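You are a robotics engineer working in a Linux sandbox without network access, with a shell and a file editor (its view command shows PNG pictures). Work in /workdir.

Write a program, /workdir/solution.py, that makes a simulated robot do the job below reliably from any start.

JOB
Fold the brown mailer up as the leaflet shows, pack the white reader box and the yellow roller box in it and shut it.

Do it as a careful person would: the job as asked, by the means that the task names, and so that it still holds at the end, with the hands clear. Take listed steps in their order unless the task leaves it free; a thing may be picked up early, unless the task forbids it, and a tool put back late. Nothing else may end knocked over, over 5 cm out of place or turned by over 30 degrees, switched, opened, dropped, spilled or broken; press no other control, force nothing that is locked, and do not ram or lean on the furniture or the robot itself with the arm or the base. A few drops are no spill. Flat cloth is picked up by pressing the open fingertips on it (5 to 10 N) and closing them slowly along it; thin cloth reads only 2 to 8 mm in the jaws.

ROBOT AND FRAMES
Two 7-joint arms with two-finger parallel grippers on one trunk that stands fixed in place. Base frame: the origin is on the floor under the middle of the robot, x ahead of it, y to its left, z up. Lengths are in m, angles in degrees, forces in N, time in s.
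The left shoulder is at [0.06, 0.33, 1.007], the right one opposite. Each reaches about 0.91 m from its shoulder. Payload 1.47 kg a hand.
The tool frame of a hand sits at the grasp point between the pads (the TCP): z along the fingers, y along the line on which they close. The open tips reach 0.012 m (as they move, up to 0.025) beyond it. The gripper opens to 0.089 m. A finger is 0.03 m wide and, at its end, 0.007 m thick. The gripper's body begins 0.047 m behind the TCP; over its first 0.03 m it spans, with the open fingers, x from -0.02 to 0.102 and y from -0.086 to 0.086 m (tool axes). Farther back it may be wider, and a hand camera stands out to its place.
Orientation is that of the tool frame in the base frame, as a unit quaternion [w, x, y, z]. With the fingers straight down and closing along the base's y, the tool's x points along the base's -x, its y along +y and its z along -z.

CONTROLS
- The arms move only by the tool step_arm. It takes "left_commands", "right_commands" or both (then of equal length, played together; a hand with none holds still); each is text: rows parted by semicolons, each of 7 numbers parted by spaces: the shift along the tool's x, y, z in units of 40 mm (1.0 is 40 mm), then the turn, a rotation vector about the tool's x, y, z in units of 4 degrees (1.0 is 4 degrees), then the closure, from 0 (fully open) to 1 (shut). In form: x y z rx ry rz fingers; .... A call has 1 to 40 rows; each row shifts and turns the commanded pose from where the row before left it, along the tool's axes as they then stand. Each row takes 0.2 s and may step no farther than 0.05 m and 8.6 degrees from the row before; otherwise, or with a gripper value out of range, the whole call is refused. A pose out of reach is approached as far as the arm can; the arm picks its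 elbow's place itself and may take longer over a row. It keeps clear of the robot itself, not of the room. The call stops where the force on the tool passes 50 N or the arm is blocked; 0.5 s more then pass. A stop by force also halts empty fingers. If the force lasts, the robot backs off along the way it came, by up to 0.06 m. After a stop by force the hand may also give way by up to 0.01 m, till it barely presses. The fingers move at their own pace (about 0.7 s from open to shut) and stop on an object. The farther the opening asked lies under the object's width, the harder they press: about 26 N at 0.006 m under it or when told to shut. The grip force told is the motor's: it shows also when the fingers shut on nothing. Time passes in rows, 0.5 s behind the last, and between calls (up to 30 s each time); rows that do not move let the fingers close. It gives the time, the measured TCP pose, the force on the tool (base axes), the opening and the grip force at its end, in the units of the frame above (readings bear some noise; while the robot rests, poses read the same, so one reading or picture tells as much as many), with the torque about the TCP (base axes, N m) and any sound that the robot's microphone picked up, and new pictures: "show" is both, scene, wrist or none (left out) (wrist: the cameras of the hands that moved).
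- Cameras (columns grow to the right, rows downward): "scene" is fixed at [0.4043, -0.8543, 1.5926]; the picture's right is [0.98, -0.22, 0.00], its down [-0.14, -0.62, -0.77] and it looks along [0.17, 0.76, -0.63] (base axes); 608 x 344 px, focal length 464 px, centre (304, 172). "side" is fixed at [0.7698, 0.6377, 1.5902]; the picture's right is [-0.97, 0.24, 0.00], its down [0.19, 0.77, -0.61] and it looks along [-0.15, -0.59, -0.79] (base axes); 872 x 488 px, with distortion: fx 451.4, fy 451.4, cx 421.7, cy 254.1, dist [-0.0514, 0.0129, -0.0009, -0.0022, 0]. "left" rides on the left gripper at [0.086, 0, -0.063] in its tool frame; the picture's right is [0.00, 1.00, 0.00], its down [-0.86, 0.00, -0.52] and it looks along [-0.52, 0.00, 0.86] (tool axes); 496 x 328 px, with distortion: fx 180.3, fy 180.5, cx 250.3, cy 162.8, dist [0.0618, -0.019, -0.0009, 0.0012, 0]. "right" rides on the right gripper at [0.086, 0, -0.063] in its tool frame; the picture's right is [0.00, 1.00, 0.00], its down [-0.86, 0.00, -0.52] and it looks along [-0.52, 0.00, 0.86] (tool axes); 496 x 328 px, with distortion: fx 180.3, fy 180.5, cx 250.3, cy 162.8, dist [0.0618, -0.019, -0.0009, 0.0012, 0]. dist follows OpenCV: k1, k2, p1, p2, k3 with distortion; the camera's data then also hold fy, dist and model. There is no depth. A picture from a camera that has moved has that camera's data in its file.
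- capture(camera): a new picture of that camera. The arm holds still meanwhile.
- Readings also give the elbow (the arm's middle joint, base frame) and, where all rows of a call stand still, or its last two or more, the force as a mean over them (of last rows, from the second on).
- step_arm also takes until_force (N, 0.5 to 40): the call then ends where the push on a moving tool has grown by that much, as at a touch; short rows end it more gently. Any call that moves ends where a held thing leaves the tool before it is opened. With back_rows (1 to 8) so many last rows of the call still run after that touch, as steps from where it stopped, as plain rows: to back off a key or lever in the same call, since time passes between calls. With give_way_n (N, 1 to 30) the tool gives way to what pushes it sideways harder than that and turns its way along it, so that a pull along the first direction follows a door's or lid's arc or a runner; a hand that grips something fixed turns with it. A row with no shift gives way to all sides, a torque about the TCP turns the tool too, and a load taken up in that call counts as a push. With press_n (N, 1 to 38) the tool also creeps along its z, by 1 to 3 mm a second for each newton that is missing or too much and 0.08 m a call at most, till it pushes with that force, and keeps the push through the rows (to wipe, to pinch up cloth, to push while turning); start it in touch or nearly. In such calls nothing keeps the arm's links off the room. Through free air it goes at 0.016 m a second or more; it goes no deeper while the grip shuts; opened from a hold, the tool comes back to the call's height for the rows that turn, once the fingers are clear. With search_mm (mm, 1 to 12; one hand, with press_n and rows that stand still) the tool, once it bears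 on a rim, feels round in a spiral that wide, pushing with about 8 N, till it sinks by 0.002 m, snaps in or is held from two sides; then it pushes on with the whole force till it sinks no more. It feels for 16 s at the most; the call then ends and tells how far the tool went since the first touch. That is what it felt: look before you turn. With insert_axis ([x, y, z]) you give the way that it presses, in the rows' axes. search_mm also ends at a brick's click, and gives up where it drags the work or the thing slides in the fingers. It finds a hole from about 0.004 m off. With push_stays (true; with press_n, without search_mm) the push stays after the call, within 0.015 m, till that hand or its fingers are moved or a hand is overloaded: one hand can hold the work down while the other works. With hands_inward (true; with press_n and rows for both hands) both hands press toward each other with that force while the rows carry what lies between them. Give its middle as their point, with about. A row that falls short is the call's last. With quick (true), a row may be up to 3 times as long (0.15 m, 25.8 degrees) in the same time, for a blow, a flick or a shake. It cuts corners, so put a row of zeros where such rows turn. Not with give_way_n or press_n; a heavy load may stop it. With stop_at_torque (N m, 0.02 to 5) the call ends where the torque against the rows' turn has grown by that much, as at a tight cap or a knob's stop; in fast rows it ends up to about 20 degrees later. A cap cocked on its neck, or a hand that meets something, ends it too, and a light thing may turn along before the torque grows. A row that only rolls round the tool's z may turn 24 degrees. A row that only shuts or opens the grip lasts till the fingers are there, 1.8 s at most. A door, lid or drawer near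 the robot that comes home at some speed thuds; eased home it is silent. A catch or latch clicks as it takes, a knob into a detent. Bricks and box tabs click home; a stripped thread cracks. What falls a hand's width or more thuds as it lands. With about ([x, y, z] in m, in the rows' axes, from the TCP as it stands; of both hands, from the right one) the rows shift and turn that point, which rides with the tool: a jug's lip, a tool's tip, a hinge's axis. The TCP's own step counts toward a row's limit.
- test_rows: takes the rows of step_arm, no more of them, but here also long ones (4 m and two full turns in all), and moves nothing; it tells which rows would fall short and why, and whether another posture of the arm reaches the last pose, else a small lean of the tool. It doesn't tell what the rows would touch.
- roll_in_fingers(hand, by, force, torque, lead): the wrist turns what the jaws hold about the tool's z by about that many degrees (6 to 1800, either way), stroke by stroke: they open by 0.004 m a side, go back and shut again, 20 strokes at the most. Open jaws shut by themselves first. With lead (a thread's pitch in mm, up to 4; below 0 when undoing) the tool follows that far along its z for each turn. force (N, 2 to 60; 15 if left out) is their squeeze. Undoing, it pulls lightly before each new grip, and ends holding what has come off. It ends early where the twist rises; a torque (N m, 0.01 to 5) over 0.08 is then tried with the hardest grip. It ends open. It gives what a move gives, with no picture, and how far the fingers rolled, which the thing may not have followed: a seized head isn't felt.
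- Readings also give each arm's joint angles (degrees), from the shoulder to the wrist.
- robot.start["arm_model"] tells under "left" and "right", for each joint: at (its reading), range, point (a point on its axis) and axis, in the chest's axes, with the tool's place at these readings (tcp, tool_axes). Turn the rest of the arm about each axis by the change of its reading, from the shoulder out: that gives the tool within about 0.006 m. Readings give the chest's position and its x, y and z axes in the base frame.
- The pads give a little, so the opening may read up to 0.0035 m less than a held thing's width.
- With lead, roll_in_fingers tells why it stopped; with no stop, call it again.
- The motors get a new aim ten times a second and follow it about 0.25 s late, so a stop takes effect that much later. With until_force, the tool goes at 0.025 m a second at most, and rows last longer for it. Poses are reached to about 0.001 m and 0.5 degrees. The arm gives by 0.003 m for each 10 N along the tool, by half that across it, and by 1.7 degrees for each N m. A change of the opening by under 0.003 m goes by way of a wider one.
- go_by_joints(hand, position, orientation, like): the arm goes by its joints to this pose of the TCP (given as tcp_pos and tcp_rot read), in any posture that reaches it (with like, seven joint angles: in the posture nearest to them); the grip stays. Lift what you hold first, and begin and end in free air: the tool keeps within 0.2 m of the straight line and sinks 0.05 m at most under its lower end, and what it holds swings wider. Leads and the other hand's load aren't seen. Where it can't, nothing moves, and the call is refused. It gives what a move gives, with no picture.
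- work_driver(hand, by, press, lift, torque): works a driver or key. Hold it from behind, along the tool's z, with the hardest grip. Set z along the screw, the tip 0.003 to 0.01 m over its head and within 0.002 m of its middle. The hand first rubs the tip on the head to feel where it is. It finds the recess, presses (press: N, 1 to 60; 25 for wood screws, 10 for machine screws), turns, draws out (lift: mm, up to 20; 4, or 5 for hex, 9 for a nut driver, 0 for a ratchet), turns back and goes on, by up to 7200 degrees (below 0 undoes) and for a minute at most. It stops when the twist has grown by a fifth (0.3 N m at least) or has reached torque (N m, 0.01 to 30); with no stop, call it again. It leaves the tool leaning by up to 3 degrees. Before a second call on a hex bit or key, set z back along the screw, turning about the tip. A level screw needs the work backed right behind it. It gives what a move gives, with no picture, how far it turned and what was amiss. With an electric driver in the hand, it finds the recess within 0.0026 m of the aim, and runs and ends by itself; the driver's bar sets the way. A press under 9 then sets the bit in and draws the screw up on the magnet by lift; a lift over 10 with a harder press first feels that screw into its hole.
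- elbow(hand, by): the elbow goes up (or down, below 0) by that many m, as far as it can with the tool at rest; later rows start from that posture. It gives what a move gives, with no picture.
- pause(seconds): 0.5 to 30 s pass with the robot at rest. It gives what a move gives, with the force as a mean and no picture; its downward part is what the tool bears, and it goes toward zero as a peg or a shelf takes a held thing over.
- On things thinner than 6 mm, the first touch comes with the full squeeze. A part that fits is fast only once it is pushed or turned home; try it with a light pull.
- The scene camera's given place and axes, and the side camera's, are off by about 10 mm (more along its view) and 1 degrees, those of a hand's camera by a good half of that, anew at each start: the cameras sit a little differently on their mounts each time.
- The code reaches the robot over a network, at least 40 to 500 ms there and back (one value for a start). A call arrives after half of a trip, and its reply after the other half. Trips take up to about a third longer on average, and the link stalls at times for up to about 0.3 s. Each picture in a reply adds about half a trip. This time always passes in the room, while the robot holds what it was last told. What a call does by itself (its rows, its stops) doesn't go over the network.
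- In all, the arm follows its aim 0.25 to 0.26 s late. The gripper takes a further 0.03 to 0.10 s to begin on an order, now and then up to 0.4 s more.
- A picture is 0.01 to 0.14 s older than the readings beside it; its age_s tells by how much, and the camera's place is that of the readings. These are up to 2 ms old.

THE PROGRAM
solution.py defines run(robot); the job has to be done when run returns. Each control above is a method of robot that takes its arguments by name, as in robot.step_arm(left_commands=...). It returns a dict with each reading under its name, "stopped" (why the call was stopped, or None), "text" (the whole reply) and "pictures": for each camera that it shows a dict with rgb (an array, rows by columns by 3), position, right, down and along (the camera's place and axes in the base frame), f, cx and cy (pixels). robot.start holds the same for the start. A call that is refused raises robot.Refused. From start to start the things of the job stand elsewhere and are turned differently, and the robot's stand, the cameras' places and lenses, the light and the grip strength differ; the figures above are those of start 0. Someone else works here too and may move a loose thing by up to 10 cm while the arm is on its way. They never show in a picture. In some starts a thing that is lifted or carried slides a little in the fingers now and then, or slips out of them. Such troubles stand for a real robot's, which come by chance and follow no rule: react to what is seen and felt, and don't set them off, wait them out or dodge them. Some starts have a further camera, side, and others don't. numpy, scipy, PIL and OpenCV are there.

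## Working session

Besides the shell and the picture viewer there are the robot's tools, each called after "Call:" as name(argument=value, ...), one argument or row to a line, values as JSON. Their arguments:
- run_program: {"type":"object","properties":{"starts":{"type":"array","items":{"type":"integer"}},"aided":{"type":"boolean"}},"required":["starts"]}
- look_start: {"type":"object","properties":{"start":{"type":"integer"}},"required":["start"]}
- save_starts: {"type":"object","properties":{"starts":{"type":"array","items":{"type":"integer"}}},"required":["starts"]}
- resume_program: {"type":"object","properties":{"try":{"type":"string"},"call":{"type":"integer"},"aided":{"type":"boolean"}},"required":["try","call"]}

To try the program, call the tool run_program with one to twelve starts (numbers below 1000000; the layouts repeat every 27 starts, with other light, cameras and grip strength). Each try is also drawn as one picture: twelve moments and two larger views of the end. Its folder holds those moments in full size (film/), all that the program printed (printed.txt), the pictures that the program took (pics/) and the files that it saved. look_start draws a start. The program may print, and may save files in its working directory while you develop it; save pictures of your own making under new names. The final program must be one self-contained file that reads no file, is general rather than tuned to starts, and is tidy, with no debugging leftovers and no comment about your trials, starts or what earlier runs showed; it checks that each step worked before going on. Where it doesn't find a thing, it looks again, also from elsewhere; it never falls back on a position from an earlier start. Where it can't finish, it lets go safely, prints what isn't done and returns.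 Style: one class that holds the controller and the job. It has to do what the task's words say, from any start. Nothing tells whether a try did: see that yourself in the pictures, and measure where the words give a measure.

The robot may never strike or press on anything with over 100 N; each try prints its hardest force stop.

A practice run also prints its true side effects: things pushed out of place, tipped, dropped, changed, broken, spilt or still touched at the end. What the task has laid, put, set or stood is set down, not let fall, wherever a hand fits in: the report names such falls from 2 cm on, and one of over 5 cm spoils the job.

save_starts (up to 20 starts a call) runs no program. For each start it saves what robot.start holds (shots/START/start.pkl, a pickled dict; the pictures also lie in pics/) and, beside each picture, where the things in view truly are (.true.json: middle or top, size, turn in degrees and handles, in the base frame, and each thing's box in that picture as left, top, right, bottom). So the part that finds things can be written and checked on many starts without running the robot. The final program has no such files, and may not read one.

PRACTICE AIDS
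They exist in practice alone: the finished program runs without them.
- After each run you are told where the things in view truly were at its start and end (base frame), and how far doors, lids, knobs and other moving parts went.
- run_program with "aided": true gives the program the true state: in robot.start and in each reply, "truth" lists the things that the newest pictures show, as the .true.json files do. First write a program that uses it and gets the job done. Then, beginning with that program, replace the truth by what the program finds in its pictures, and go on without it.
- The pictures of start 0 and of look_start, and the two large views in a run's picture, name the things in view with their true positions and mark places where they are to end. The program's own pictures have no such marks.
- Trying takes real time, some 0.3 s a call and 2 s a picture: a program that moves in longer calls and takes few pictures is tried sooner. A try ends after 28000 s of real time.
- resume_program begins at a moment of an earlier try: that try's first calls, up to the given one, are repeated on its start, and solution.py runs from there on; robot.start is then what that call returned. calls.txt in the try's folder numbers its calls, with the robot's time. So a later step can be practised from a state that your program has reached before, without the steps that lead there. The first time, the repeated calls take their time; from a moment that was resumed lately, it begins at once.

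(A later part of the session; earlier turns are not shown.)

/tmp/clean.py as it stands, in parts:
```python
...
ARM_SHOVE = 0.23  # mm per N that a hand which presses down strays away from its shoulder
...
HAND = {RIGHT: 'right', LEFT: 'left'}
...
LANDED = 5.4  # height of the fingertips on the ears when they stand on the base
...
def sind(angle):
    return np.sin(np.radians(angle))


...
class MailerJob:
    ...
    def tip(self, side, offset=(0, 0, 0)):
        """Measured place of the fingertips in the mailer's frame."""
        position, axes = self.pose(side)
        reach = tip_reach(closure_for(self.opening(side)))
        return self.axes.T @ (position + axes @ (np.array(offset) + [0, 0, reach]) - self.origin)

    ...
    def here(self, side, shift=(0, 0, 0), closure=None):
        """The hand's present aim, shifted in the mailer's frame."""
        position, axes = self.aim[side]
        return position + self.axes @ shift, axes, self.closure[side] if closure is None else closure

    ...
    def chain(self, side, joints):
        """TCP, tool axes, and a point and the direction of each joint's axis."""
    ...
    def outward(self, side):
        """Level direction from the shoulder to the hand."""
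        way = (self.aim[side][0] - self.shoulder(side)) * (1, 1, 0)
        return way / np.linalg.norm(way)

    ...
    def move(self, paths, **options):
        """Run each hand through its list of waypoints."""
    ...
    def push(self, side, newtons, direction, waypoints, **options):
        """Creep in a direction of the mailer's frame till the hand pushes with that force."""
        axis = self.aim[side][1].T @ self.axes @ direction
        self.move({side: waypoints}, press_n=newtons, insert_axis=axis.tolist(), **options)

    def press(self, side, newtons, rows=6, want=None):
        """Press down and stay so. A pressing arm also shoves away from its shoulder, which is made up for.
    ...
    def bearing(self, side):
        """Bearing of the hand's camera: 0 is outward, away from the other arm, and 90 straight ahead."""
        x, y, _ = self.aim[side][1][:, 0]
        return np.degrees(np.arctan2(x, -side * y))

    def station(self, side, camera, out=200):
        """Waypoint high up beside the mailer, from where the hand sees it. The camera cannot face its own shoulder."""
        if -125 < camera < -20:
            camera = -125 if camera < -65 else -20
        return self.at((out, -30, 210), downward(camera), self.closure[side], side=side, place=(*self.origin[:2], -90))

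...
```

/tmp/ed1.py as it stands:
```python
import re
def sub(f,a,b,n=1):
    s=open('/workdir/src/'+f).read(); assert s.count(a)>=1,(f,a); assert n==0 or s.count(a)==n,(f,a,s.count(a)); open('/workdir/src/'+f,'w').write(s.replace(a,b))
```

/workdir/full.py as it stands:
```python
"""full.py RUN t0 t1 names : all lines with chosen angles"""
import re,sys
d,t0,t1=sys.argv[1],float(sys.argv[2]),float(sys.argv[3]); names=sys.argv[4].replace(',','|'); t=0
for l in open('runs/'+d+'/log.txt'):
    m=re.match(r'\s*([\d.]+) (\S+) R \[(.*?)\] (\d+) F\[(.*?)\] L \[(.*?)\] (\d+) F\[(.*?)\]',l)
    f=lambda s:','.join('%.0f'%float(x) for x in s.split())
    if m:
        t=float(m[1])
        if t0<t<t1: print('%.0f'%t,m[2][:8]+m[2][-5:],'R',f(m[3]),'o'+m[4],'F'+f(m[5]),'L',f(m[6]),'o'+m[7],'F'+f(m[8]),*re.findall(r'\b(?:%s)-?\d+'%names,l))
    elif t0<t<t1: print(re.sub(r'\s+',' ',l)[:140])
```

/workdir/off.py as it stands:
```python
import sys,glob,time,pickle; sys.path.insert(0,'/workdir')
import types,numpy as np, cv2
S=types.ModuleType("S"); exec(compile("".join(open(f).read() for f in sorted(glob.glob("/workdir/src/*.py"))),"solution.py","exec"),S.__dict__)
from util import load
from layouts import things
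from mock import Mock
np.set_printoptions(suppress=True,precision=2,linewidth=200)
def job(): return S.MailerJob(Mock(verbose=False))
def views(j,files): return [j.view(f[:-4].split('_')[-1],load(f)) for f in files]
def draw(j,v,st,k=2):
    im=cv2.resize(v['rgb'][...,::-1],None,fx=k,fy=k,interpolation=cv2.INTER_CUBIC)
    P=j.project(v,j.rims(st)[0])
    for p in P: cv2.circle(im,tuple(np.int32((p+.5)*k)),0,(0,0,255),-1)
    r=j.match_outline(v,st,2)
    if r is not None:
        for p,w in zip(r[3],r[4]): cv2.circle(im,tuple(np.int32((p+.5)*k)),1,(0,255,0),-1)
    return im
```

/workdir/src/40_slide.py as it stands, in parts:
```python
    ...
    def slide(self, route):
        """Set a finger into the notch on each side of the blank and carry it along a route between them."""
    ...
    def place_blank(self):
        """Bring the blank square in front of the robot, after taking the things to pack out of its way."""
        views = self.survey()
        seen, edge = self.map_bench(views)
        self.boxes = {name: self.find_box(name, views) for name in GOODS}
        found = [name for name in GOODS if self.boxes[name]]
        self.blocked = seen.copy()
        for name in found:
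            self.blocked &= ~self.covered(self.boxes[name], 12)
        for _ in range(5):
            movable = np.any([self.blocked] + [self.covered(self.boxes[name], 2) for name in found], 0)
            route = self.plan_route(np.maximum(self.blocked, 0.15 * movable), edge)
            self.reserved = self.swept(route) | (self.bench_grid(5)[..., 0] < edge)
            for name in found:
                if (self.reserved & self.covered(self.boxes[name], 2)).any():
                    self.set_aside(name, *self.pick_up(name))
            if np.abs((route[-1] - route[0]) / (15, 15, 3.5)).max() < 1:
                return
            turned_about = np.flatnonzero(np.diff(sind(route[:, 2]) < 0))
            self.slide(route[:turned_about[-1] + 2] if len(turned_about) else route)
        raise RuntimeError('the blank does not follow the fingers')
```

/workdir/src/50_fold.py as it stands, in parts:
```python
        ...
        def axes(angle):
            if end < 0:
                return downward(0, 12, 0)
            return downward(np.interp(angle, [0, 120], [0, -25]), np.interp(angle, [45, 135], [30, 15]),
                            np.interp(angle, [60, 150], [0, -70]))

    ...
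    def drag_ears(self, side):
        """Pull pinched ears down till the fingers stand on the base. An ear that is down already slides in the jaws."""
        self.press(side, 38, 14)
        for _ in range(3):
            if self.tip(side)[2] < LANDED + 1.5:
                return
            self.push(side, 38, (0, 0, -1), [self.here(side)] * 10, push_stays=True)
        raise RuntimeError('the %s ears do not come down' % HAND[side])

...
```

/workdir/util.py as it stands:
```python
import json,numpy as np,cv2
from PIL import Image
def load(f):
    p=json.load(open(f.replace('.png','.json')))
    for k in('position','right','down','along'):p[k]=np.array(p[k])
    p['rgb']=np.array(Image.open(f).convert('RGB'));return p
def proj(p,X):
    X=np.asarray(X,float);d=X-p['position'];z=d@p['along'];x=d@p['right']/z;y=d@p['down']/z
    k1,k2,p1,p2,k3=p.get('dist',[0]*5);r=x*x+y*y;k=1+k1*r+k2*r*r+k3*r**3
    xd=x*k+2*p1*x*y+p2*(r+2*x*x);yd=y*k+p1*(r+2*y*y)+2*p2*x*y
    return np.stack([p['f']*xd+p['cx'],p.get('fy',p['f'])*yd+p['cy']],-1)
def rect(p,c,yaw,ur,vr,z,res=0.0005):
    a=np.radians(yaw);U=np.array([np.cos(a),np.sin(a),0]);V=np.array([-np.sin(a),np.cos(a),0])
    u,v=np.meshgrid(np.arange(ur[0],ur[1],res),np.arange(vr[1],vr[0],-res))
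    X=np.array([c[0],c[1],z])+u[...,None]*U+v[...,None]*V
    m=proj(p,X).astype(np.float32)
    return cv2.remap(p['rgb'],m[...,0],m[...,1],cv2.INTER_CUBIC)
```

```bash
cd /workdir && cat > cal.py <<'EOF'
from off import *
from scipy.optimize import nnls
from scipy.spatial.transform import Rotation
D,arms,chest=pickle.load(open('runs/062_start0/cal.pkl','rb'))
j=job(); j.arms=arms; j.chest=np.array(chest)*1000
A=[];b=[];old=[]
for side,aim,pose,F,M,q in D:
    F=np.array(F);M=np.array(M)*1000
    tcp,ax,P,Dr=j.chain(side,q)
    Jv=np.cross(Dr,tcp-P); tau=Jv@F+Dr@M
    cols=[Jv[i]*tau[i] for i in range(7)]
    z=ax[:,2]; cols+= [z*(z@F), F-z*(z@F)]
    A.append(np.array(cols).T); d=pose[0]-aim[0]; b.append(d)
    j.aim[side]=aim; old.append(F/2.4+.23*F[2]*j.outward(side))
A=np.array(A);b=np.array(b);old=np.array(old)
c,_=nnls(A.reshape(-1,9),b.ravel()); print('k Nm/rad',1/c[:7]/1000,'cart',c[7:])
res=b-A@c; print('rms',res.std(0),'old',(b-old).std(0))
for i,(d) in enumerate(D):
    if abs(d[3][2])>10 and i%11 in(4,5,7): print(d[0],d[1][0].round(),np.round(d[3]),'d',b[i].round(1),'fit',(A[i]@c).round(1),'old',old[i].round(1),np.round(d[5]))
EOF
python cal.py
```

```text
k Nm/rad [10445.81  1230.99   520.41   946.14  1336.94   373.92     0.24] cart [0.31 0.1 ]
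rms [0.73 0.95 0.79] old [0.99 1.22 2.13]
1 [466.  75. 755.] [-8. -8. 25.] d [ 0.7  0.9 13.7] fit [ 0.7  1.4 14.1] old [ 0.6  0.6 10.3] [  48.   32.   -1.  109.  -11.   33. -125.]
1 [466.  71. 755.] [-7. -3. 25.] d [ 0.7  4.7 13.7] fit [ 0.5  4.9 15.6] old [ 1.   2.6 10.3] [  47.   32.   -1.  110.  -11.   32. -125.]
1 [466.  79. 755.] [-10. -13.  28.] d [ 2.1 -1.4 13.8] fit [ 1.  -0.9 14.9] old [ 0.5 -0.7 11.7] [  48.   33.   -1.  108.  -11.   34. -125.]
1 [553. 144. 754.] [-9. -8. 21.] d [ 0.6 -0.  15.2] fit [ 0.8  0.9 14.2] old [-0.2  0.1  8.6] [ 41.  49.   1.  81.  16.  41. 120.]
1 [553. 140. 754.] [-6. -3. 19.] d [ 0.6  3.9 15.3] fit [ 1.   3.4 14.6] old [0.5 1.9 8. ] [ 40.  49.   1.  82.  16.  40. 119.]
1 [553. 148. 754.] [-8. -9. 21.] d [ 2.2 -1.3 15.1] fit [ 1.5 -0.2 14.1] old [-0.1 -0.6  8.6] [ 41.  50.   0.  80.  16.  41. 120.]
1 [602. -60. 755.] [-10.  -5.  21.] d [ 1.6  0.4 12.7] fit [ 1.2  0.4 12.2] old [0.1 0.  8.7] [25. 43.  2. 87.  1. 53. 26.]
1 [602. -64. 755.] [-7.  0. 20.] d [ 1.6  4.2 12.7] fit [ 2.3  4.4 13.8] old [1.5 2.2 8.5] [24. 43.  2. 88.  1. 53. 25.]
1 [602. -56. 755.] [-9. -7. 20.] d [ 2.7 -2.5 12.8] fit [ 1.9 -1.1 11.9] old [ 0.5 -0.7  8.5] [25. 44.  2. 87.  1. 53. 26.]
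1 [450. -60. 755.] [-6. -6. 20.] d [ 1.4 -0.2  9.2] fit [ 1.4 -0.1  9.5] old [1.3 0.2 8.3] [  32.   21.    2.  128.   -1.   32. -144.]
1 [450. -64. 755.] [-6.  1. 16.] d [1.4 3.6 9.2] fit [0.3 3.6 8.6] old [0.7 2.5 6.9] [  32.   21.    3.  128.   -1.   31. -145.]
1 [450. -56. 755.] [ -7. -12.  21.] d [ 1.4 -4.   9.2] fit [ 1.3 -4.1  8.7] old [ 1.1 -2.3  8.8] [  32.   21.    2.  127.   -2.   32. -144.]
-1 [466.  75. 755.] [-12.   8.  28.] d [-0.  -2.  13.8] fit [ 0.  -0.3 13.3] old [ 0.7 -0.3 11.8] [  35.   19.   -2.  133.  -10.   22. -138.]
-1 [466.  79. 755.] [-10.   2.  26.] d [-0.  -5.8 13.9] fit [ 0.3 -3.4 13.2] old [ 0.9 -2.1 10.7] [  35.   18.   -2.  133.  -10.   21. -138.]
-1 [466.  71. 755.] [-12.  11.  31.] d [ 0.1  1.9 13.8] fit [ 0.3  1.6 13.9] old [ 0.9  0.8 12.8] [  35.   19.   -2.  132.  -11.   22. -137.]
-1 [553.  26. 754.] [-14.   7.  26.] d [ 0.3  0.2 15.3] fit [-0.1 -0.  13.7] old [-0.6 -0.1 10.8] [ 28.  33.   1. 108.  23.  34. 100.]
-1 [553.  30. 754.] [-11.   2.  25.] d [ 0.3 -3.6 15.4] fit [-0.1 -3.7 14.4] old [ 0.2 -2.3 10.4] [ 27.  33.   1. 109.  24.  33.  99.]
-1 [553.  22. 754.] [-12.  10.  29.] d [ 2.   2.9 15.5] fit [ 2.5  1.8 16.5] old [ 0.7  0.5 12.2] [ 28.  33.   1. 108.  23.  34. 100.]
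-1 [512. 250. 755.] [-13.   3.  29.] d [ 1.1  1.  12.5] fit [ 1.3  0.4 13.2] old [ 1.2  0.1 12.1] [ 10.  20.  -0. 127.   1.  37.  10.]
-1 [512. 254. 755.] [-12.  -2.  28.] d [ 1.2 -2.8 12.5] fit [ 1.5 -3.  13. ] old [ 1.4 -2.  11.5] [ 10.  20.   0. 127.   1.  37.   9.]
-1 [512. 246. 755.] [-13.   8.  29.] d [ 1.3  4.9 12.6] fit [ 1.1  3.9 12.7] old [ 1.1  2.2 12.1] [ 10.  20.  -0. 126.   0.  38.  10.]
-1 [650. 130. 755.] [-9.  3. 20.] d [ 0.4 -1.2 11.8] fit [ 1.6 -0.4 12.2] old [ 0.5 -0.1  8.2] [  18.   44.    0.   88.   -0.   48. -161.]
-1 [650. 134. 755.] [-6.  0. 18.] d [ 0.4 -5.1 11.8] fit [ 2.  -2.7 11.8] old [ 1.2 -1.3  7.4] [  18.   44.    1.   88.    0.   48. -162.]
-1 [650. 126. 755.] [-9.  8. 20.] d [ 1.8  1.7 11.6] fit [ 2.1  3.3 12. ] old [0.5 1.7 8.4] [  18.   44.    0.   88.   -0.   48. -161.]
```

```bash
cd /workdir && python full.py 061_start53 348 394 fw,bw,rfe,rbe | cut -c1-150; python full.py 061_start31 0 700 fw,bw,rfe,rbe | grep "pinch_ea\|drag_ear\|ease_ear";  python full.py 061_start37 0 700 fw,bw,rfe,rbe | grep "pinch_ea\|drag_ear\|ease_ear"
```

```text
348 square_w:1158 R 101,7,110 o36 F0,0,1 L -51,-56,20 o3 F-1,-0,5 fw91 rbe75 rfe86 bw61
350 square_w:1160 R 101,7,110 o36 F1,-0,-1 L -51,-57,20 o3 F1,2,8 fw91 rbe75 rfe85 bw61
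 LOOK square_walls:1162 q0.86 err [-0.9 0.3] 0.5 at 509 106 -94.5 tilt 0 *bw61/61 low43/34 
353 straddle:1113 R 92,8,37 o9 F1,-0,-1 L -50,-56,20 o3 F1,-0,8 fw91 rbe90 rfe90 bw61
354 straddle:1116 R 92,7,33 o9 F0,0,-1 L -50,-56,20 o3 F1,0,8 rfe91 rbe91 fw91 bw61
354 straddle:1116 R 92,7,33 o9 F1,0,0 L -50,-56,20 o3 F0,1,10 rfe91 rbe91 fw91 bw61
355 straddle:1116 R 92,7,34 o9 F1,0,0 L -51,-56,20 o3 F2,2,9 rfe91 rbe91 fw91 bw61
356 pinch_ea:1122 R 92,7,34 o3 F2,-1,-0 L -51,-56,20 o3 F0,1,10 rfe94 rbe94 fw91 bw61
360 drag_ear:1129 R 84,8,31 o4 F-2,-2,37 L -51,-55,19 o3 F1,4,10 rfe103 rbe103 fw92 bw63
362 drag_ear:1133 R 84,6,26 o5 F-2,-4,35 L -51,-56,19 o3 F-0,5,10 rfe103 rbe103 fw92 bw69
365 drag_ear:1133 R 92,3,6 o3 F9,-11,38 L -51,-56,19 o3 F-1,5,11 rfe93 rbe93 fw92 bw90
366 ease_ear:1139 R 93,2,6 o3 F4,-5,12 L -50,-56,19 o3 F2,2,9 rfe92 rbe92 fw92 bw89
367 ease_ear:1140 R 93,2,6 o3 F2,-3,7 L -50,-56,19 o3 F1,2,10 rfe92 rbe92 fw92 bw89
367 ease_ear:1140 R 94,2,6 o3 F-2,-1,2 L -51,-56,19 o3 F2,1,9 rfe91 rbe91 fw91 bw89
368 ease_ear:1140 R 95,2,6 o3 F-2,-1,0 L -51,-56,19 o3 F2,-0,11 rfe90 rbe90 fw91 bw88
370 release:e:882 R 96,3,8 o3 F1,0,1 L -51,-57,16 o31 F-0,0,1 rfe90 rbe90 fw91 bw88
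371 release:e:887 R 96,2,8 o3 F0,0,0 L -50,-56,104 o31 F0,0,-0 rfe90 rbe90 fw91 bw88
373 release:e:889 R 96,2,8 o3 F-0,-0,0 L -196,-46,211 o31 F1,-1,0 rfe90 rbe90 fw91 bw88
378 square_w:1170 R 96,2,8 o3 F0,0,-0 L -197,-46,210 o31 F-0,-0,-0 rfe90 rbe90 fw90 bw88
380 square_w:1171 R 96,2,8 o3 F0,0,-0 L -105,0,110 o36 F0,0,1 rfe90 rbe90 fw90 bw88
 LOOK square_walls:1172 q0.94 err [-0.4 0.2] 0.5 at 510 105 -94.5 tilt 0 *bw91/88 lfe86/83 lbe82/76 lwt-2/1 
383 straddle:1113 R 95,2,8 o3 F0,1,0 L -93,3,10 o8 F-0,-0,1 rfe90 rbe90 fw90 bw88
384 straddle:1116 R 96,2,8 o3 F1,-0,1 L -93,2,9 o8 F-0,0,-1 rfe90 rbe90
384 straddle:1116 R 96,2,8 o3 F0,-1,-0 L -93,2,9 o8 F1,-1,-1 rfe90 rbe90
385 straddle:1116 R 96,2,8 o3 F0,-0,1 L -93,2,8 o8 F-1,1,1 rfe90 rbe90
387 square_w:1177 R 96,1,8 o3 F0,1,-1 L -93,3,5 o8 F-1,-2,19 rfe90 rbe90 fw90
388 pinch_ea:1120 R 96,1,8 o3 F0,0,-0 L -93,3,6 o3 F-2,-2,22 rfe90 rbe90 fw90
392 leave_ea:1144 R 102,4,103 o22 F0,0,0 L -93,3,5 o3 F-2,-4,23 rbe82 rfe86 fw91
393 square_w:1180 R 203,-15,211 o22 F-1,-0,-0 L -93,3,5 o3 F-2,-4,22 fw91 bw88 rfe86
 LOOK square_walls:1182 q0.91 err [-0.9 0.2] 0.1 at 510 105 -94.9 tilt 0 *bw90/88 
== STAGE 9 roll in the right wall 393.0 
299 pinch_ea:1122 R 92,6,34 o3 F1,1,0 L -48,-57,18 o3 F1,0,9 rfe96 fw90 rbe95 bw61
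303 drag_ear:1129 R 92,1,5 o4 F10,-10,37 L -48,-56,18 o3 F0,4,10 rfe95 rbe95 fw92 bw90
304 ease_ear:1139 R 93,1,6 o4 F4,-4,9 L -47,-56,18 o3 F-1,1,11 rfe94 rbe94 fw91 bw90
305 ease_ear:1140 R 93,1,6 o4 F1,-3,4 L -48,-57,18 o3 F0,1,11 rfe93 rbe93 fw91 bw90
307 ease_ear:1140 R 94,1,7 o3 F1,0,0 L -48,-57,18 o3 F0,-1,10 rfe92 rbe92 fw90 bw89
308 ease_ear:1140 R 94,2,8 o3 F2,0,0 L -48,-57,19 o3 F-1,-0,10 rfe92 rbe92 fw90 bw89
331 pinch_ea:1120 R 96,-1,9 o3 F0,-1,0 L -91,2,6 o4 F-2,-1,22 rfe91 rbe91 fw90
319 pinch_ea:1122 R 91,6,33 o4 F2,1,0 L -50,-57,19 o3 F2,-2,10 rfe94 rbe94 fw91 bw62
323 drag_ear:1129 R 92,2,8 o4 F5,-7,26 L -50,-56,18 o3 F-0,4,9 rfe92 rbe92 fw92 bw88
326 drag_ear:1133 R 92,2,5 o4 F8,-10,39 L -50,-56,18 o3 F0,1,12 rfe93 rbe93 fw92 bw91
327 ease_ear:1139 R 92,2,6 o4 F2,-4,8 L -50,-56,18 o3 F1,2,10 rfe92 rbe92 fw92 bw91
328 ease_ear:1140 R 93,2,6 o3 F1,-1,2 L -50,-56,18 o3 F0,-1,10 rfe92 rbe92 fw92 bw90
330 ease_ear:1140 R 94,2,6 o3 F-1,0,1 L -50,-57,18 o3 F0,-1,11 rfe91 rbe91 fw91 bw90
332 ease_ear:1140 R 94,3,9 o3 F-1,-1,1 L -50,-57,19 o3 F-2,-1,10 rfe91 rbe91 fw91 bw90
356 pinch_ea:1120 R 96,0,10 o3 F1,-1,-1 L -90,1,6 o4 F-2,-1,21 rfe91 rbe91 fw91
```

```bash
cd /workdir && cat >> cal.py <<'EOF'
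def comp(side,q):
    tcp,ax,P,Dr=j.chain(side,q); Jv=np.cross(Dr,tcp-P); z=ax[:,2]
    return (Jv[:6].T*c[:6])@Jv[:6]+c[7]*np.outer(z,z)+c[8]*(np.eye(3)-np.outer(z,z))
for side,aim,pose,F,M,q in D[4::11]: print(side,aim[0].round(),comp(side,q).round(2).tolist())
import re
for l in open('runs/061_start53/raw.txt').read().split('\n365.')[1].split('\n')[:30]: print(l[:200])
EOF
python cal.py | tail -40
```

```text
-1 [650. 134. 755.] [-6.  0. 18.] d [ 0.4 -5.1 11.8] fit [ 2.  -2.7 11.8] old [ 1.2 -1.3  7.4] [  18.   44.    1.   88.    0.   48. -162.]
-1 [650. 126. 755.] [-9.  8. 20.] d [ 1.8  1.7 11.6] fit [ 2.1  3.3 12. ] old [0.5 1.7 8.4] [  18.   44.    0.   88.   -0.   48. -161.]
1 [466.  75. 755.] [[0.66, -0.18, 0.21], [-0.18, 0.73, 0.25], [0.21, 0.25, 0.75]]
1 [553. 144. 754.] [[0.72, -0.24, 0.27], [-0.24, 0.67, 0.2], [0.27, 0.2, 0.9]]
1 [602. -60. 755.] [[0.58, -0.15, 0.3], [-0.15, 0.79, 0.15], [0.3, 0.15, 0.76]]
1 [450. -60. 755.] [[0.61, -0.04, 0.26], [-0.04, 0.64, 0.18], [0.26, 0.18, 0.62]]
-1 [466.  75. 755.] [[0.56, 0.04, 0.24], [0.04, 0.68, -0.19], [0.24, -0.19, 0.64]]
-1 [553.  26. 754.] [[0.67, 0.21, 0.3], [0.21, 0.74, -0.11], [0.3, -0.11, 0.74]]
-1 [512. 250. 755.] [[0.59, 0.01, 0.3], [0.01, 0.64, -0.05], [0.3, -0.05, 0.59]]
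-1 [650. 130. 755.] [[0.54, 0.12, 0.32], [0.12, 0.85, -0.11], [0.32, -0.11, 0.8]]
8 ease_ears:1139 clock: 365.8
left_tcp_pos: [0.4578, 0.1606, 0.7833]
left_tcp_rot: [-0.01, 0.733, 0.68, -0.008]
left_force: [2.4, -1.8, 8.9]
left_still pressing with: 10
left_moment: [0.47, 0.26, 0.19]
left_opening: 0.0032
left_grip_force: 25.0
left_joint angles: [-3.8, 14.2, 26.1, 135.2, -10.6, 33.9, 116.3]
left_elbow: [0.1818, 0.3151, 1.2822]
right_tcp_pos: [0.5006, 0.0132, 0.7702]
right_tcp_rot: [0.078, 0.04, 0.996, -0.003]
right_force: [-5.7, -3.9, 11.8]
right_moment: [-0.04, -0.11, 0.01]
right_opening: 0.0034
right_grip_force: 25.2
right_joint angles: [27.4, 30.3, 12.3, 113.3, -23.3, 32.3, -118.5]
right_elbow: [0.224, -0.2333, 1.2353]
right joints allow a turn about the tool's z of: [350.0, -80.0]
chest position: [-0.0004, -0.0001, 1.007]
chest axes: [[1.0, 0.0, 0.0004], [0.0, 1.0, 0.0002], [-0.0004, -0.0002, 1.0]]
366.6 ease_ears:1140 clock: 366.6
left_tcp_pos: [0.4576, 0.1606, 0.7833]
left_tcp_rot: [-0.009, 0.733, 0.68, -0.007]
left_force: [1.7, -1.2, 9.6]
left_still pressing with: 10
left_moment: [0.35, 0.2, 0.15]
left_opening: 0.0032
left_grip_force: 24.6
left_joint angles: [-3.8, 14.1, 26.1, 135.3, -10.6, 33.7, 116.3]
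```

```bash
cd /workdir && cat > /tmp/e.py <<'EOF'
exec(open('/tmp/ed1.py').read())
sub('50_fold.py', '''An ear that is down already slides in the jaws."""
        self.press(side, 38, 14)
        for _ in range(3):
            if self.tip(side)[2] < LANDED + 1.5:
                return
            self.push(side, 38, (0, 0, -1), [self.here(side)] * 10, push_stays=True)
''', '''An ear that is down already slides in the jaws,
        unless the hand strays out of line with it; so the force grows by steps, and the hand is kept in line."""
        forces = 0, 14, 25, 33, 38, 38, 38, 38, 38
        for before, newtons in zip(forces, forces[1:]):
            trim = -1.3 * ARM_SHOVE * (newtons - before) * self.axes.T @ self.outward(side)
            trim[0] += 92.5 * side - self.tip(side)[0]
            self.push(side, newtons, (0, 0, -1), [self.here(side, trim * share) for share in (0.3, 0.7, 1, 1, 1)],
                      push_stays=True)
            if self.tip(side)[2] < LANDED + 1.5:
                return
''')
EOF
python /tmp/e.py; python lg.py 061_start32 0 330 | cut -c1-170 | head -120
```

```text
== STAGE 0 place the blank 0.0 
 BOX white reader box {'middle': ([ 675., -210., 749.]), 'yaw': np.float64(96.0), 'size': (56, 40, 18)} [0.675, -0.211, 0.749] -83.0 
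 BOX yellow roller box {'middle': ([660., 252., 749.]), 'yaw': np.float64(127.0), 'size': (78, 30, 18)} [0.659, 0.252, 0.749] 127.0 
 ROUTE 300.0 [505.7 70.6 131.6] [460. 70. 262.] 59 
 LOOK slide:815 q0.91 err [ 0.4 -0.4] -0.4 at 505 71 131.6 tilt 0 
46 slide:820 R(-135 129 0)o0 F-1,1,6 L(135 130 0)o0 F1,2,3
55 slide:826 R(-138 -21 0)o0 F-2,3,4 L(65 145 0)o0 F4,-3,7
58 slide:826 R(-122 -32 -0)o0 F-2,2,4 L(52 166 0)o0 F2,0,4
 LOOK slide:831 q0.97 err [-0.3 0.1] 0.2 at 483 132 179.2 tilt 0 
 ROUTE 300.0 [483.3 131.9 179.2] [460. 70. 262.] 38 
 LOOK slide:815 q0.96 err [-0.3 -0.1] 0.2 at 483 132 179.2 tilt 0 rbe-2/0 
69 slide:820 R(-136 130 -0)o0 F3,1,4 L(135 130 0)o0 F1,-2,4
71 slide:826 R(-134 130 -0)o0 F0,4,8 L(132 131 0)o0 F4,-3,6
 LOOK slide:831 q0.98 err [-0.4 0.1] 0.2 at 483 132 179.2 tilt 0 
 ROUTE 300.0 [483.3 131.9 179.2] [460. 70. 262.] 38 
 LOOK slide:815 q0.96 err [-0.4 -0. ] 0.2 at 483 132 179.2 tilt 0 rbe-2/0 
83 slide:820 R(-136 130 0)o0 F4,2,6 L(136 130 0)o0 F1,-2,5
85 slide:826 R(-133 130 0)o0 F0,4,7 L(131 130 0)o0 F3,-3,7
 LOOK slide:831 q0.97 err [-0.6 -0.6] 0.4 at 484 132 179.4 tilt 0 
 ROUTE 300.0 [483.6 131.6 179.4] [460. 70. 262.] 38 
 LOOK slide:815 q0.96 err [-0.4 -0.6] 0.4 at 483 132 179.4 tilt 0 rbe-2/0 
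96 slide:820 R(-135 131 0)o0 F3,2,6 L(136 129 0)o0 F2,-2,6
98 slide:826 R(-134 130 0)o0 F0,4,6 L(131 132 0)o0 F2,-2,5
 LOOK slide:831 q0.97 err [-0.7 -0.6] -0.5 at 484 132 179.5 tilt 0 rbe-2/0 
 ROUTE 300.0 [483.7 131.6 179.5] [460. 70. 262.] 38 
 LOOK slide:815 q0.95 err [-0.7 -0.5] -0.5 at 484 132 179.5 tilt 0 rbe-3/0 
110 slide:820 R(-135 129 -0)o0 F2,3,5 L(135 130 -0)o0 F1,-2,5
112 slide:826 L(132 130 0)o0 F4,-1,5
 LOOK slide:831 q0.97 err [-0.7 -0.6] -0.5 at 484 132 179.5 tilt 0 rbe-2/0 
== TROUBLE RuntimeError('the blank does not follow the fingers') 
 BOX white reader box {'middle': ([ 675., -210., 749.]), 'yaw': np.float64(98.0), 'size': (56, 40, 18)} [0.675, -0.211, 0.749] -83.0 
 BOX yellow roller box {'middle': ([659., 252., 749.]), 'yaw': np.float64(127.0), 'size': (78, 30, 18)} [0.659, 0.252, 0.749] 127.0 
 ROUTE 300.0 [ 483.7 131.1 -180.4] [460. 70. -98.] 38 
 GRASP (-1, np.float64(127.0), 12, 0) 
 BOX yellow roller box {'middle': ([660., 251., 749.]), 'yaw': np.float64(127.0), 'size': (78, 30, 18)} [0.659, 0.252, 0.749] 127.0 
 !! stopped in row 1 (left hand): the force on the tool changed by as much as was asked; the commanded pose now lies on the row's line, as far along as the tool got 
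 LOOK slide:815 q0.96 err [-0.5 -0.5] -0.5 at 484 131 -180.5 tilt 0 
190 slide:820 R(-135 130 0)o0 F3,2,5 L(134 129 -0)o0 F2,-1,5
192 slide:826 R(-134 130 0)o0 F-1,2,5 L(131 131 -0)o0 F2,-4,6
 LOOK slide:831 q0.97 err [-0.7 -0.5] -0.5 at 484 131 -180.5 tilt 0 
 ROUTE 300.0 [ 483.7 131.5 -180.5] [460. 70. -98.] 34 
 LOOK slide:815 q0.96 err [-0.7 -0.4] -0.5 at 484 131 -180.5 tilt 0 
204 slide:820 R(-134 130 0)o0 F2,3,6 L(135 130 0)o0 F1,-2,5
206 slide:826 L(130 131 0)o0 F1,-1,3
 LOOK slide:831 q0.97 err [-1.1 -0.2] -0.3 at 484 131 -180.3 tilt 0 
 ROUTE 300.0 [ 484.1 131.2 -180.2] [460. 70. -98.] 34 
== TROUBLE RuntimeError('the right arm found no way: it found no way there; nothing moved') 
 BOX white reader box {'middle': ([ 675., -210., 749.]), 'yaw': np.float64(97.0), 'size': (56, 40, 18)} [0.675, -0.211, 0.749] -83.0 
 BOX yellow roller box {'middle': ([634., 341., 749.]), 'yaw': np.float64(136.0), 'size': (78, 30, 18)} [0.634, 0.341, 0.749] 135.0 
 ROUTE 300.0 [ 484.1 130.8 -180.2] [460. 70. -98.] 34 
 LOOK slide:815 q0.94 err [-0.6 -0.1] -0.2 at 484 131 -180.2 tilt 0 
262 slide:820 R(135 130 0)o0 F1,2,4 L(-135 131 0)o0 F3,-1,5
264 slide:826 R(130 130 0)o0 F2,-3,4 L(-133 130 0)o0 F-1,2,5
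 LOOK slide:831 q0.93 err [-0.7 -0.6] -0.0 at 484 131 -180.0 tilt 0 
 ROUTE 300.0 [ 483.7 130.6 -180. ] [460. 70. -98.] 34 
 LOOK slide:815 q0.94 err [-0.7 -0.8] -0.1 at 484 131 -180.1 tilt 0 
275 slide:820 R(135 130 -0)o0 F1,2,5 L(-136 130 0)o0 F3,-2,5
277 slide:826 R(132 129 -0)o0 F4,2,6 L(-133 129 0)o0 F-2,0,4
 LOOK slide:831 q0.97 err [-0.5 -0.7] -0.0 at 483 131 -180.0 tilt 0 
 ROUTE 300.0 [ 483.5 130.7 -180. ] [460. 70. -98.] 34 
 LOOK slide:815 q0.95 err [-0.9 -0.8] -0.1 at 484 131 -180.1 tilt 0 
288 slide:820 R(135 130 0)o0 F1,2,4 L(-136 130 -0)o0 F2,-2,4
290 slide:826 R(132 129 0)o0 F2,0,3 L(-132 129 0)o0 F-1,0,6
 LOOK slide:831 q0.97 err [-0.8 -0.7] -0.1 at 484 131 -180.1 tilt 0 
 ROUTE 300.0 [ 483.8 130.7 -180. ] [460. 70. -98.] 34 
 LOOK slide:815 q0.96 err [-0.8 -0.7] -0.1 at 484 131 -180.1 tilt 0 
301 slide:820 R(135 129 -0)o0 F2,3,5 L(-136 130 0)o0 F3,-2,5
303 slide:826 R(133 129 0)o0 F4,0,5 L(-133 129 0)o0 F-1,-0,5
 LOOK slide:831 q0.97 err [-0.4 -0.6] -0.1 at 483 131 -180.1 tilt 0 
 ROUTE 300.0 [ 483.4 130.6 -180. ] [460. 70. -98.] 34 
 LOOK slide:815 q0.95 err [-0.6 -0.6] -0.1 at 484 131 -180.1 tilt 0 
314 slide:820 R(135 130 0)o0 F1,1,4 L(-135 130 0)o0 F3,-1,5
316 slide:826 R(133 129 0)o0 F3,-0,3 L(-132 129 -0)o0 F-2,-0,4
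 LOOK slide:831 q0.96 err [-0.7 -0.6] -0.0 at 484 131 -180.0 tilt 0 
== TROUBLE RuntimeError('the blank does not follow the fingers') 
```

View /workdir/runs/061_start32/film.png

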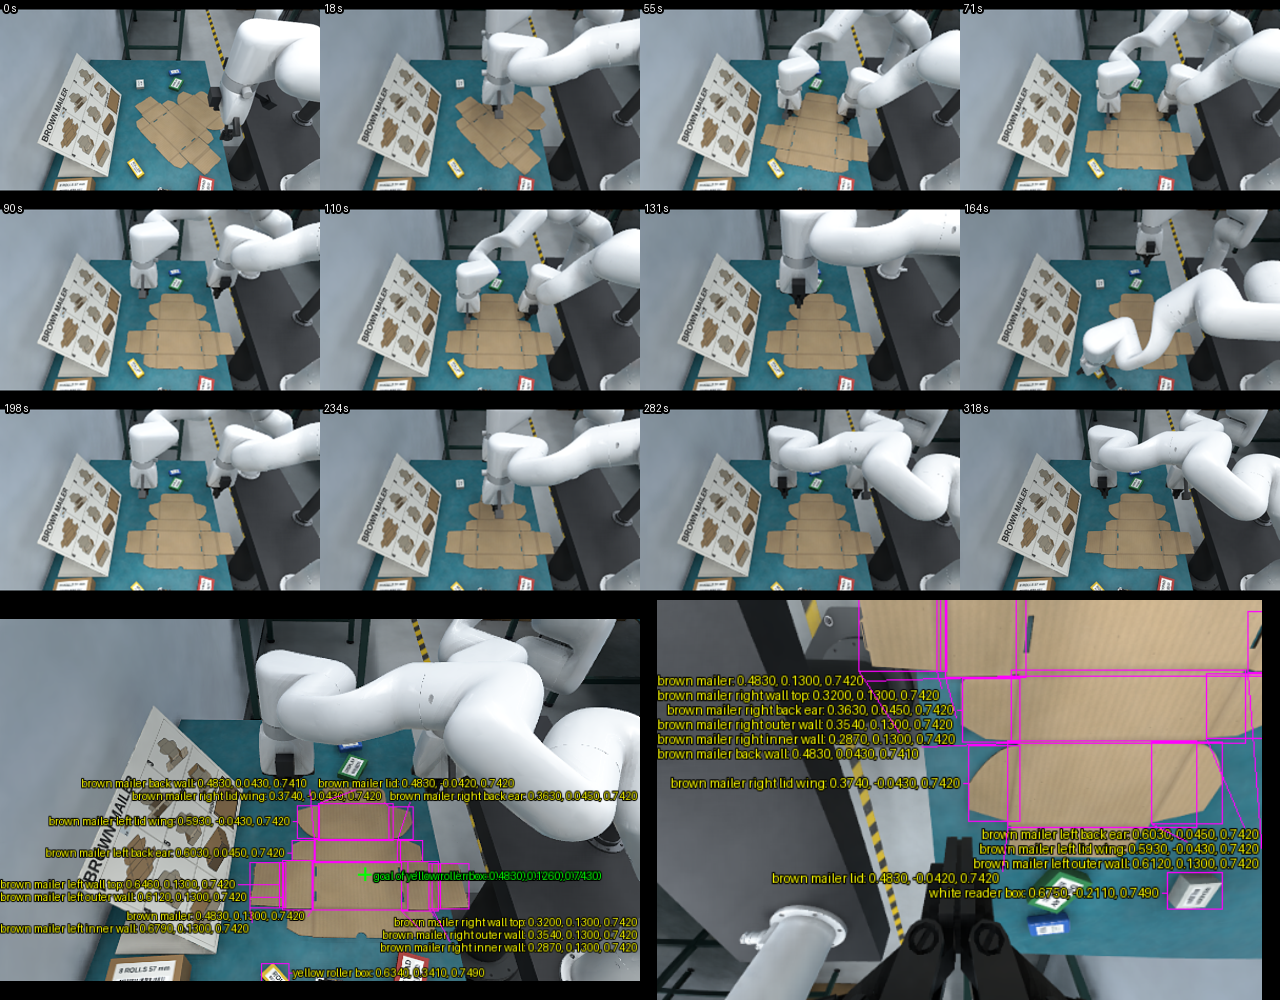

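```bash
cd /workdir && cat > /tmp/e.py <<'EOF'
exec(open('/tmp/ed1.py').read())
sub('40_slide.py', '''            turned_about = np.flatnonzero(np.diff(sind(route[:, 2]) < 0))
            self.slide(route[:turned_about[-1] + 2] if len(turned_about) else route)
''', '''            if sind(self.yaw) < 0.2:
                self.slide(route)
            else:  # The lid points at the robot, so the hands change sides on the way.
                self.slide(route[:np.argmax(sind(route[:, 2]) < 0) + 1])
                self.move({side: [self.station(side, self.bearing(side), 300)] for side in HAND})
''')
EOF
python /tmp/e.py; python build.py 99 2; cat src/60_pack.py src/70_shut.py
```

```text
    # ---------------------------------------------------------------- packing

    @staticmethod
    def over_bench(point, camera, rise, width, lean, tilt=0):
        """Waypoint with the lowest corner of the open fingertips just over a point of the bench, plus a rise.

        The point and the camera's bearing are in the robot's frame."""
        axes = yawed(camera) @ rotation((1, 0, 0), tilt) @ downward(0, lean, 0)
        height = max(2.5 + 15 * sind(abs(lean)) + (width / 2 + 4.6) * sind(abs(tilt)), 6.5) + rise
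        closure = closure_for(width)
        return np.array([point[0], point[1], BENCH + height]) - axes[:, 2] * tip_reach(closure), axes, closure

    def clearance(self, waypoint):
        """How far a hand stays from the mailer and from other things, which are taken to be as tall as they are wide."""
        middles = waypoint[0] + HAND_SPHERES[:, :3] @ waypoint[1].T
        to_card = np.linalg.norm(middles[:, None] - self.rims(self.state())[0], axis=2).min(1)
        heights = 6 * ndimage.distance_transform_edt(self.blocked) + 20 * self.blocked
        cells = (middles[:, :2] - (AREA[0][0], AREA[1][0])) / 5
        over = middles[:, 2] - BENCH - ndimage.map_coordinates(heights, cells.T, order=1, mode='nearest')
        return (np.minimum(to_card, over) - HAND_SPHERES[:, 3]).min()

    def choose_grasp(self, box):
        """Hand, camera bearing, lean and tilt with which a box can be gripped across its width."""
        nearer = RIGHT if box['middle'][1] < self.origin[1] else LEFT
        for side in (nearer, -nearer):
            for lean, tilt, skew in GRASPS:
                for camera in sorted((box['yaw'] + skew, box['yaw'] + skew + 180), key=cosd):
                    low, high = (self.over_bench(box['middle'], camera, rise, 50, lean, tilt) for rise in (0, 90))
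                    if abs(self.wrist_roll(side, low)) < 168 and self.clearance(low) > 3 and all(
                            self.posture(side, (position + (position - self.shoulder(side)) / 60, axes))[1] < 1
                            for position, axes, _ in (low, high)):
                        return side, camera, lean, tilt
        raise RuntimeError('the box is out of reach')

    def swivel(self, side, start, end):
        """Waypoints from one to another, with the wrist rolling the way that its range allows."""
        bearings = [np.degrees(np.arctan2(axes[1, 0], axes[0, 0])) for _, axes, _ in (start, end)]
        roll = self.wrist_roll(side, end) - self.wrist_roll(side, start)
        turn = roll + wrap(bearings[1] - bearings[0] - roll)
        return [(start[0] + (end[0] - start[0]) * share,
                 yawed(turn * share) @ blend(start[1], yawed(-turn) @ end[1], share), end[2])
                for share in np.linspace(0, 1, 2 + int(abs(turn) // 34))[1:]]

    def search_box(self, name):
        """Look for a box in the mailer and on both sides of it."""
        for side in HAND:
            self.ready(side, 0)
        for stations in (((110, -40, 0), (240, 120, 90)), ((350, -60, 0), (350, 150, 60))):
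            views = []
            for u, v, camera in stations:
                self.move({side: [self.at((u, v, 270), downward(camera), side=side)] for side in HAND})
                views += self.shots(RIGHT, LEFT)
            self.boxes[name] = self.find_box(name, views)
            if self.boxes[name]:
                break
        for side in HAND:
            self.park(side, 260)
        if not self.boxes[name]:
            raise RuntimeError('the %s is not in sight' % name)

    def pick_up(self, name):
        """Look at a box from above, grip it and lift it. Gives the hand and its lean."""
        for _ in range(4):
            if not self.boxes[name]:
                self.search_box(name)
            expected = self.boxes[name]
            side, camera, lean, tilt = self.choose_grasp(expected)
            self.park(-side, 260)
            self.park(side, 280)
            above = self.over_bench(expected['middle'], camera, 90, JAWS, lean, tilt)
            self.move({side: self.swivel(side, self.here(side), self.shifted(above, (0, 0, 70))) + [above]})
            box = self.boxes[name] = self.find_box(name, self.shots(side))
            if box and np.linalg.norm(box['middle'] - expected['middle']) < 20 > abs(wrap(box['yaw'] - expected['yaw'], 180)):
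                camera += wrap(box['yaw'] - expected['yaw'], 180)
                width = box['size'][1]

                def around(rise, gap):
                    return self.over_bench(box['middle'], camera, rise, width + gap, lean, tilt)

                self.move({side: [around(rise, 18) for rise in (60, 40, box['size'][2] + 4)]})
                self.move({side: [around(0, 18)]}, until_force=8)
                if not self.reading['stopped']:
                    self.move({side: [around(0, gap) for gap in (8, 2, -8, -8)]})
                    self.move({side: [self.here(side, (0, 0, rise)) for rise in (5, 20, 42)]})
                    if abs(self.opening(side) - width) < 5:
                        return side, lean
                self.boxes[name] = None
                self.move({side: [self.here(side, closure=closure_for(width + 18))] * 2})
            self.move({side: [self.here(side, (0, 0, 110))]})
        raise RuntimeError('the %s could not be picked up' % name)

    def carry(self, name, side, path):
        """Take the held box along waypoints, and make sure that it is still held."""
        self.move({side: [(position, axes, self.closure[side]) for position, axes, _ in path]})
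        if abs(self.opening(side) - self.boxes[name]['size'][1]) > 4:
            self.boxes[name] = None
            raise RuntimeError('the %s has slipped from the fingers' % name)

    def set_down(self, name, side, point, camera, lean):
        """Lower the held box till it stands, let go of it and lift the hand."""
        width = self.boxes[name]['size'][1]
        self.carry(name, side, [self.over_bench(point, camera, rise, width, lean) for rise in (45, 25, 14)])
        self.move({side: [self.over_bench(point, camera, -2, width, lean)[:2] + (self.closure[side],)]}, until_force=4)
        self.move({side: [self.here(side, (0, 0, rise), closure_for(width + 10)) for rise in (0, 0, 1, 25, 60, 110)]})
        self.boxes[name] = dict(self.boxes[name], middle=np.array([*point[:2], BENCH + 9]), yaw=camera)

    def set_aside(self, name, side, lean):
        """Put the held box on the nearest free spot that its hand reaches well."""
        grid, taken = self.bench_grid(5), self.blocked | self.reserved
        for other, box in self.boxes.items():
            if box and other != name:
                taken = taken | self.covered(box, 5)
        room = 5 * ndimage.distance_transform_edt(~taken)
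        reach = np.linalg.norm((grid - self.shoulder(side))[..., :2], axis=-1)
        cost = (np.linalg.norm(grid - self.boxes[name]['middle'], axis=-1) + 30 * np.maximum(58 - room, 0)
                + 5 * np.maximum(np.abs(reach - 490) - 150, 0))
        spot = grid[np.unravel_index(cost.argmin(), cost.shape)]
        outward = spot - self.shoulder(side)
        camera = np.degrees(np.arctan2(outward[1], outward[0])) + np.clip(self.wrist_roll(side, self.here(side)), -150, 150)
        self.carry(name, side, self.swivel(side, self.here(side), self.over_bench(spot, camera, 45, 40, lean)))
        self.set_down(name, side, spot, camera, lean)

    def packed(self, name):
        box = self.boxes[name]
        return box is not None and (np.abs(self.axes.T @ (box['middle'] - self.origin))[:2] < (80, 45)).all()

    def pack(self, name):
        """Fetch a box, carry it round the raised lid and set it down in the mailer."""
        if not self.boxes[name]:
            self.search_box(name)
        if self.packed(name):
            return
        side, lean = self.pick_up(name)
        if lean < 10:
            self.set_aside(name, side, lean)
            side, lean = self.pick_up(name)
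        camera, u = self.yaw - 90, GOODS[name]['u']

        def over(point, rise, turn=0):
            return self.over_bench(self.origin + self.axes @ (*point, 0), camera - side * turn, rise, 40, lean)

        start_u, start_v, _ = self.tip(side)
        way = np.sign(start_u)
        path = [self.here(side, (way * max(310 - abs(start_u), 0) if start_v > -100 else 0, 0, 0))]
        path += self.swivel(side, path[0], over((way * 310, -40), 50, 35))
        self.carry(name, side, path + [over((way * 170, -20), 85, 20), over((u, -10), 85)])
        self.look()
        self.set_down(name, side, self.origin + self.axes @ (u, 3, 0), camera, lean)
        self.move({side: [self.at((u, 20, 190), downward(-90, 8, -90), 0)]})
        self.boxes[name] = self.find_box(name, self.shots(side))
        self.move({side: [self.station(side, -120, 260)]})
        if not self.packed(name):
            raise RuntimeError('the %s is not to be seen in the mailer' % name)

    # ---------------------------------------------------------------- lid

    def lid_lean(self):
        return np.clip(self.angle['back wall'] + self.angle['lid'] - 90, -5, 15)

    def fold_tuck_flap(self):
        """Pinch the tuck flap from the side and turn it far over."""
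        def pinching(angle, u, closure):
            crease = on_lid(lean, 0, LID)
            return self.turned(self.at(crease + (u, 0, 28), sideways((1, 0, 0), (0, 0, -1)), closure),
                               crease, (1, 0, 0), lean + angle)

        self.hold_side_wall(LEFT)
        self.ready(RIGHT, 0)
        self.look()
        lean, start = self.lid_lean(), self.angle['tuck flap']
        self.swing(RIGHT, pinching(start, 200, 0.5))
        self.move({RIGHT: [pinching(start, u, closure) for u, closure in ((110, 0.5), (66, 0.5), (66, 1), (66, 1))]})
        if not 1.2 < self.opening(RIGHT) < 6:
            raise RuntimeError('the right hand missed the tuck flap')
        self.strokes(RIGHT, [pinching(angle, 66, 1) for angle in np.linspace(start, 110, 15)],
                     [pinching(angle, 66, 1) for angle in np.linspace(102, 60, 6)]
                     + [pinching(60, u, 0.7) for u in (66, 66, 160)] + [pinching(30, 200, 1)])
        self.angle['tuck flap'] = 52
        self.ready(RIGHT, 0)
        self.check(tuck_flap=28)

    def fold_wing(self, side):
        """Sweep a wing of the lid far in."""
        def behind(angle, shift=(0, 0, 0)):
            axes = sideways((*heading(np.interp(angle, [0, 60, 150], [20, 5, -20])), 0.4), (0, 0, 1))
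            radius = np.interp(angle, [0, 60, 120], [42, 40, 38])
            tipped = lean + np.interp(angle, [0, 30, 90, 150], [0, 7, 0, -7])
            point = on_lid(tipped, WING_U + radius * cosd(angle), 56, radius * sind(angle))
            push = on_lid(tipped, -sind(angle), 0, cosd(angle)) - on_lid(tipped, 0, 0)
            return self.at(touching(point, push, axes) + shift, axes, side=side)

        if self.holds[side]:
            self.release(side)
        self.hold_side_wall(-side)
        self.ready(side, 180)
        self.look()
        lean, name = self.lid_lean(), HAND[side] + ' lid wing'
        self.strokes(side, [behind(0, shift) for shift in ((70, 15, 40), (30, 15, 0), (0, 12, 0))],
                     [behind(angle) for angle in (*range(0, 136, 15), 152)],
                     [behind(angle) for angle in (135, 120, 100, 80, 60)]
                     + [behind(60, shift) for shift in ((60, -20, 20), (110, -20, 50))])
        self.angle[name] = 80
        self.park(side)
        self.check(**{name: 68})

    def lean_on_left_wall(self, u):
        """Press on the left wall's top with the leaning fingers, whose side then funnels the wing in from u."""
        height = RIM_Z + (SIDE_U + 1.2 - u) * sind(28) / cosd(28)
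        self.move({LEFT: [self.at((u + out, -3, height + rise), downward(0, 28, 0), 1, (-15, 0, 0), LEFT)
                          for out, rise in ((12, 8), (0, 3))]})
        self.press(LEFT, 15)
        self.holds[LEFT] = 'wall top'

    def shut_lid(self):
        """Bring the lid down with the open jaws astride its corner, so that wing and tuck flap go in with it."""
        def at_wing(angle, length, u, width, gap=0):
            axes = downward(40, 22, 0)
            point = on_lid(angle, u - width * axes[0, 1], length, -1.3 - gap)
            return self.at(point, axes, closure_for(width), (-15, -width / 2, 0))

        def at_corner(length, u, width, axes):
            return self.at(on_lid(54, u, length, -1.3), axes, closure_for(width), (-15, -width / 2, 0))

        def at_flap(angle, bend, radius):
            back = on_lid(angle, 45, 68, -1.3)
            span = on_lid(angle, 45, LID + radius * cosd(bend) + 1.3 * sind(bend),
                          radius * sind(bend) - 1.3 * cosd(bend)) - back
            width = np.linalg.norm(span)
            return self.at(back, downward(0, np.degrees(np.arctan2(-span[2], -span[1])), -90), closure_for(width),
                           (0, -width / 2, 0))

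        def on_top(angle, length, lean):
            return self.at(on_lid(angle, 30, length, -1.3), downward(0, lean, 90), 0.35, (0, -33.5 if lean > 0 else -29, 0))

        for side in HAND:
            if self.holds[side]:
                self.release(side)
            self.ready(side, 0)
        self.look('lid')
        self.move({LEFT: [self.at((u, -3, z), downward(0, 28, 0), 1, (-15, 0, 0), LEFT) for u, z in ((170, 120), (125, 80))]})
        self.lean_on_left_wall(85)
        start = at_wing(self.lid_lean(), 78, 125, 85, 10)
        self.strokes(RIGHT, [self.shifted(start, shift) for shift in ((40, 0, 90), (10, 0, 40), (0, 0, 0))],
                     [at_wing(*step) for step in ((10, 76, 110, 70), (18, 72, 97, 58), (26, 66, 88, 52), (34, 60, 84, 50),
                                                  (40, 57, 84, 50))],
                     [at_wing(angle, 56, 84, 48) for angle in (44, 48, 51, 54)],
                     [at_corner(60, 55, 70, downward(40, 18, 10)), at_corner(66, 55, 88, downward(35, 20, 68)),
                      at_corner(68, 50, 88, downward(18, 25, 90)), at_corner(68, 35, 88, downward(0, 25, 90))],
                     [at_flap(54, bend, radius) for bend, radius in ((55, 44), (70, 42), (85, 40), (100, 38), (115, 36))],
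                     [at_flap(*step) for step in ((57, 115, 35), (60, 115, 34), (63, 113, 32), (66, 110, 30), (69, 106, 28))])
        self.lean_on_left_wall(93)
        self.strokes(RIGHT, [on_top(*step) for step in ((70, 72, -8), (74, 76, 5), (80, 80, 14), (86, 84, 18), (90, 86, 18),
                                                        (93, 86, 18))],
                     [on_top(angle, 86, 18) for angle in (90, 85, 75)])
        self.move({RIGHT: [self.here(RIGHT, (30, 0, 90))]})
        self.angle.update({'lid': 90, 'tuck flap': 88, 'left lid wing': 89, 'right lid wing': 89})
        self.park(RIGHT)
        self.release(LEFT)
        self.move({side: [self.here(side, closure=0)] * 3 for side in HAND})
        self.check(lid=76)
```

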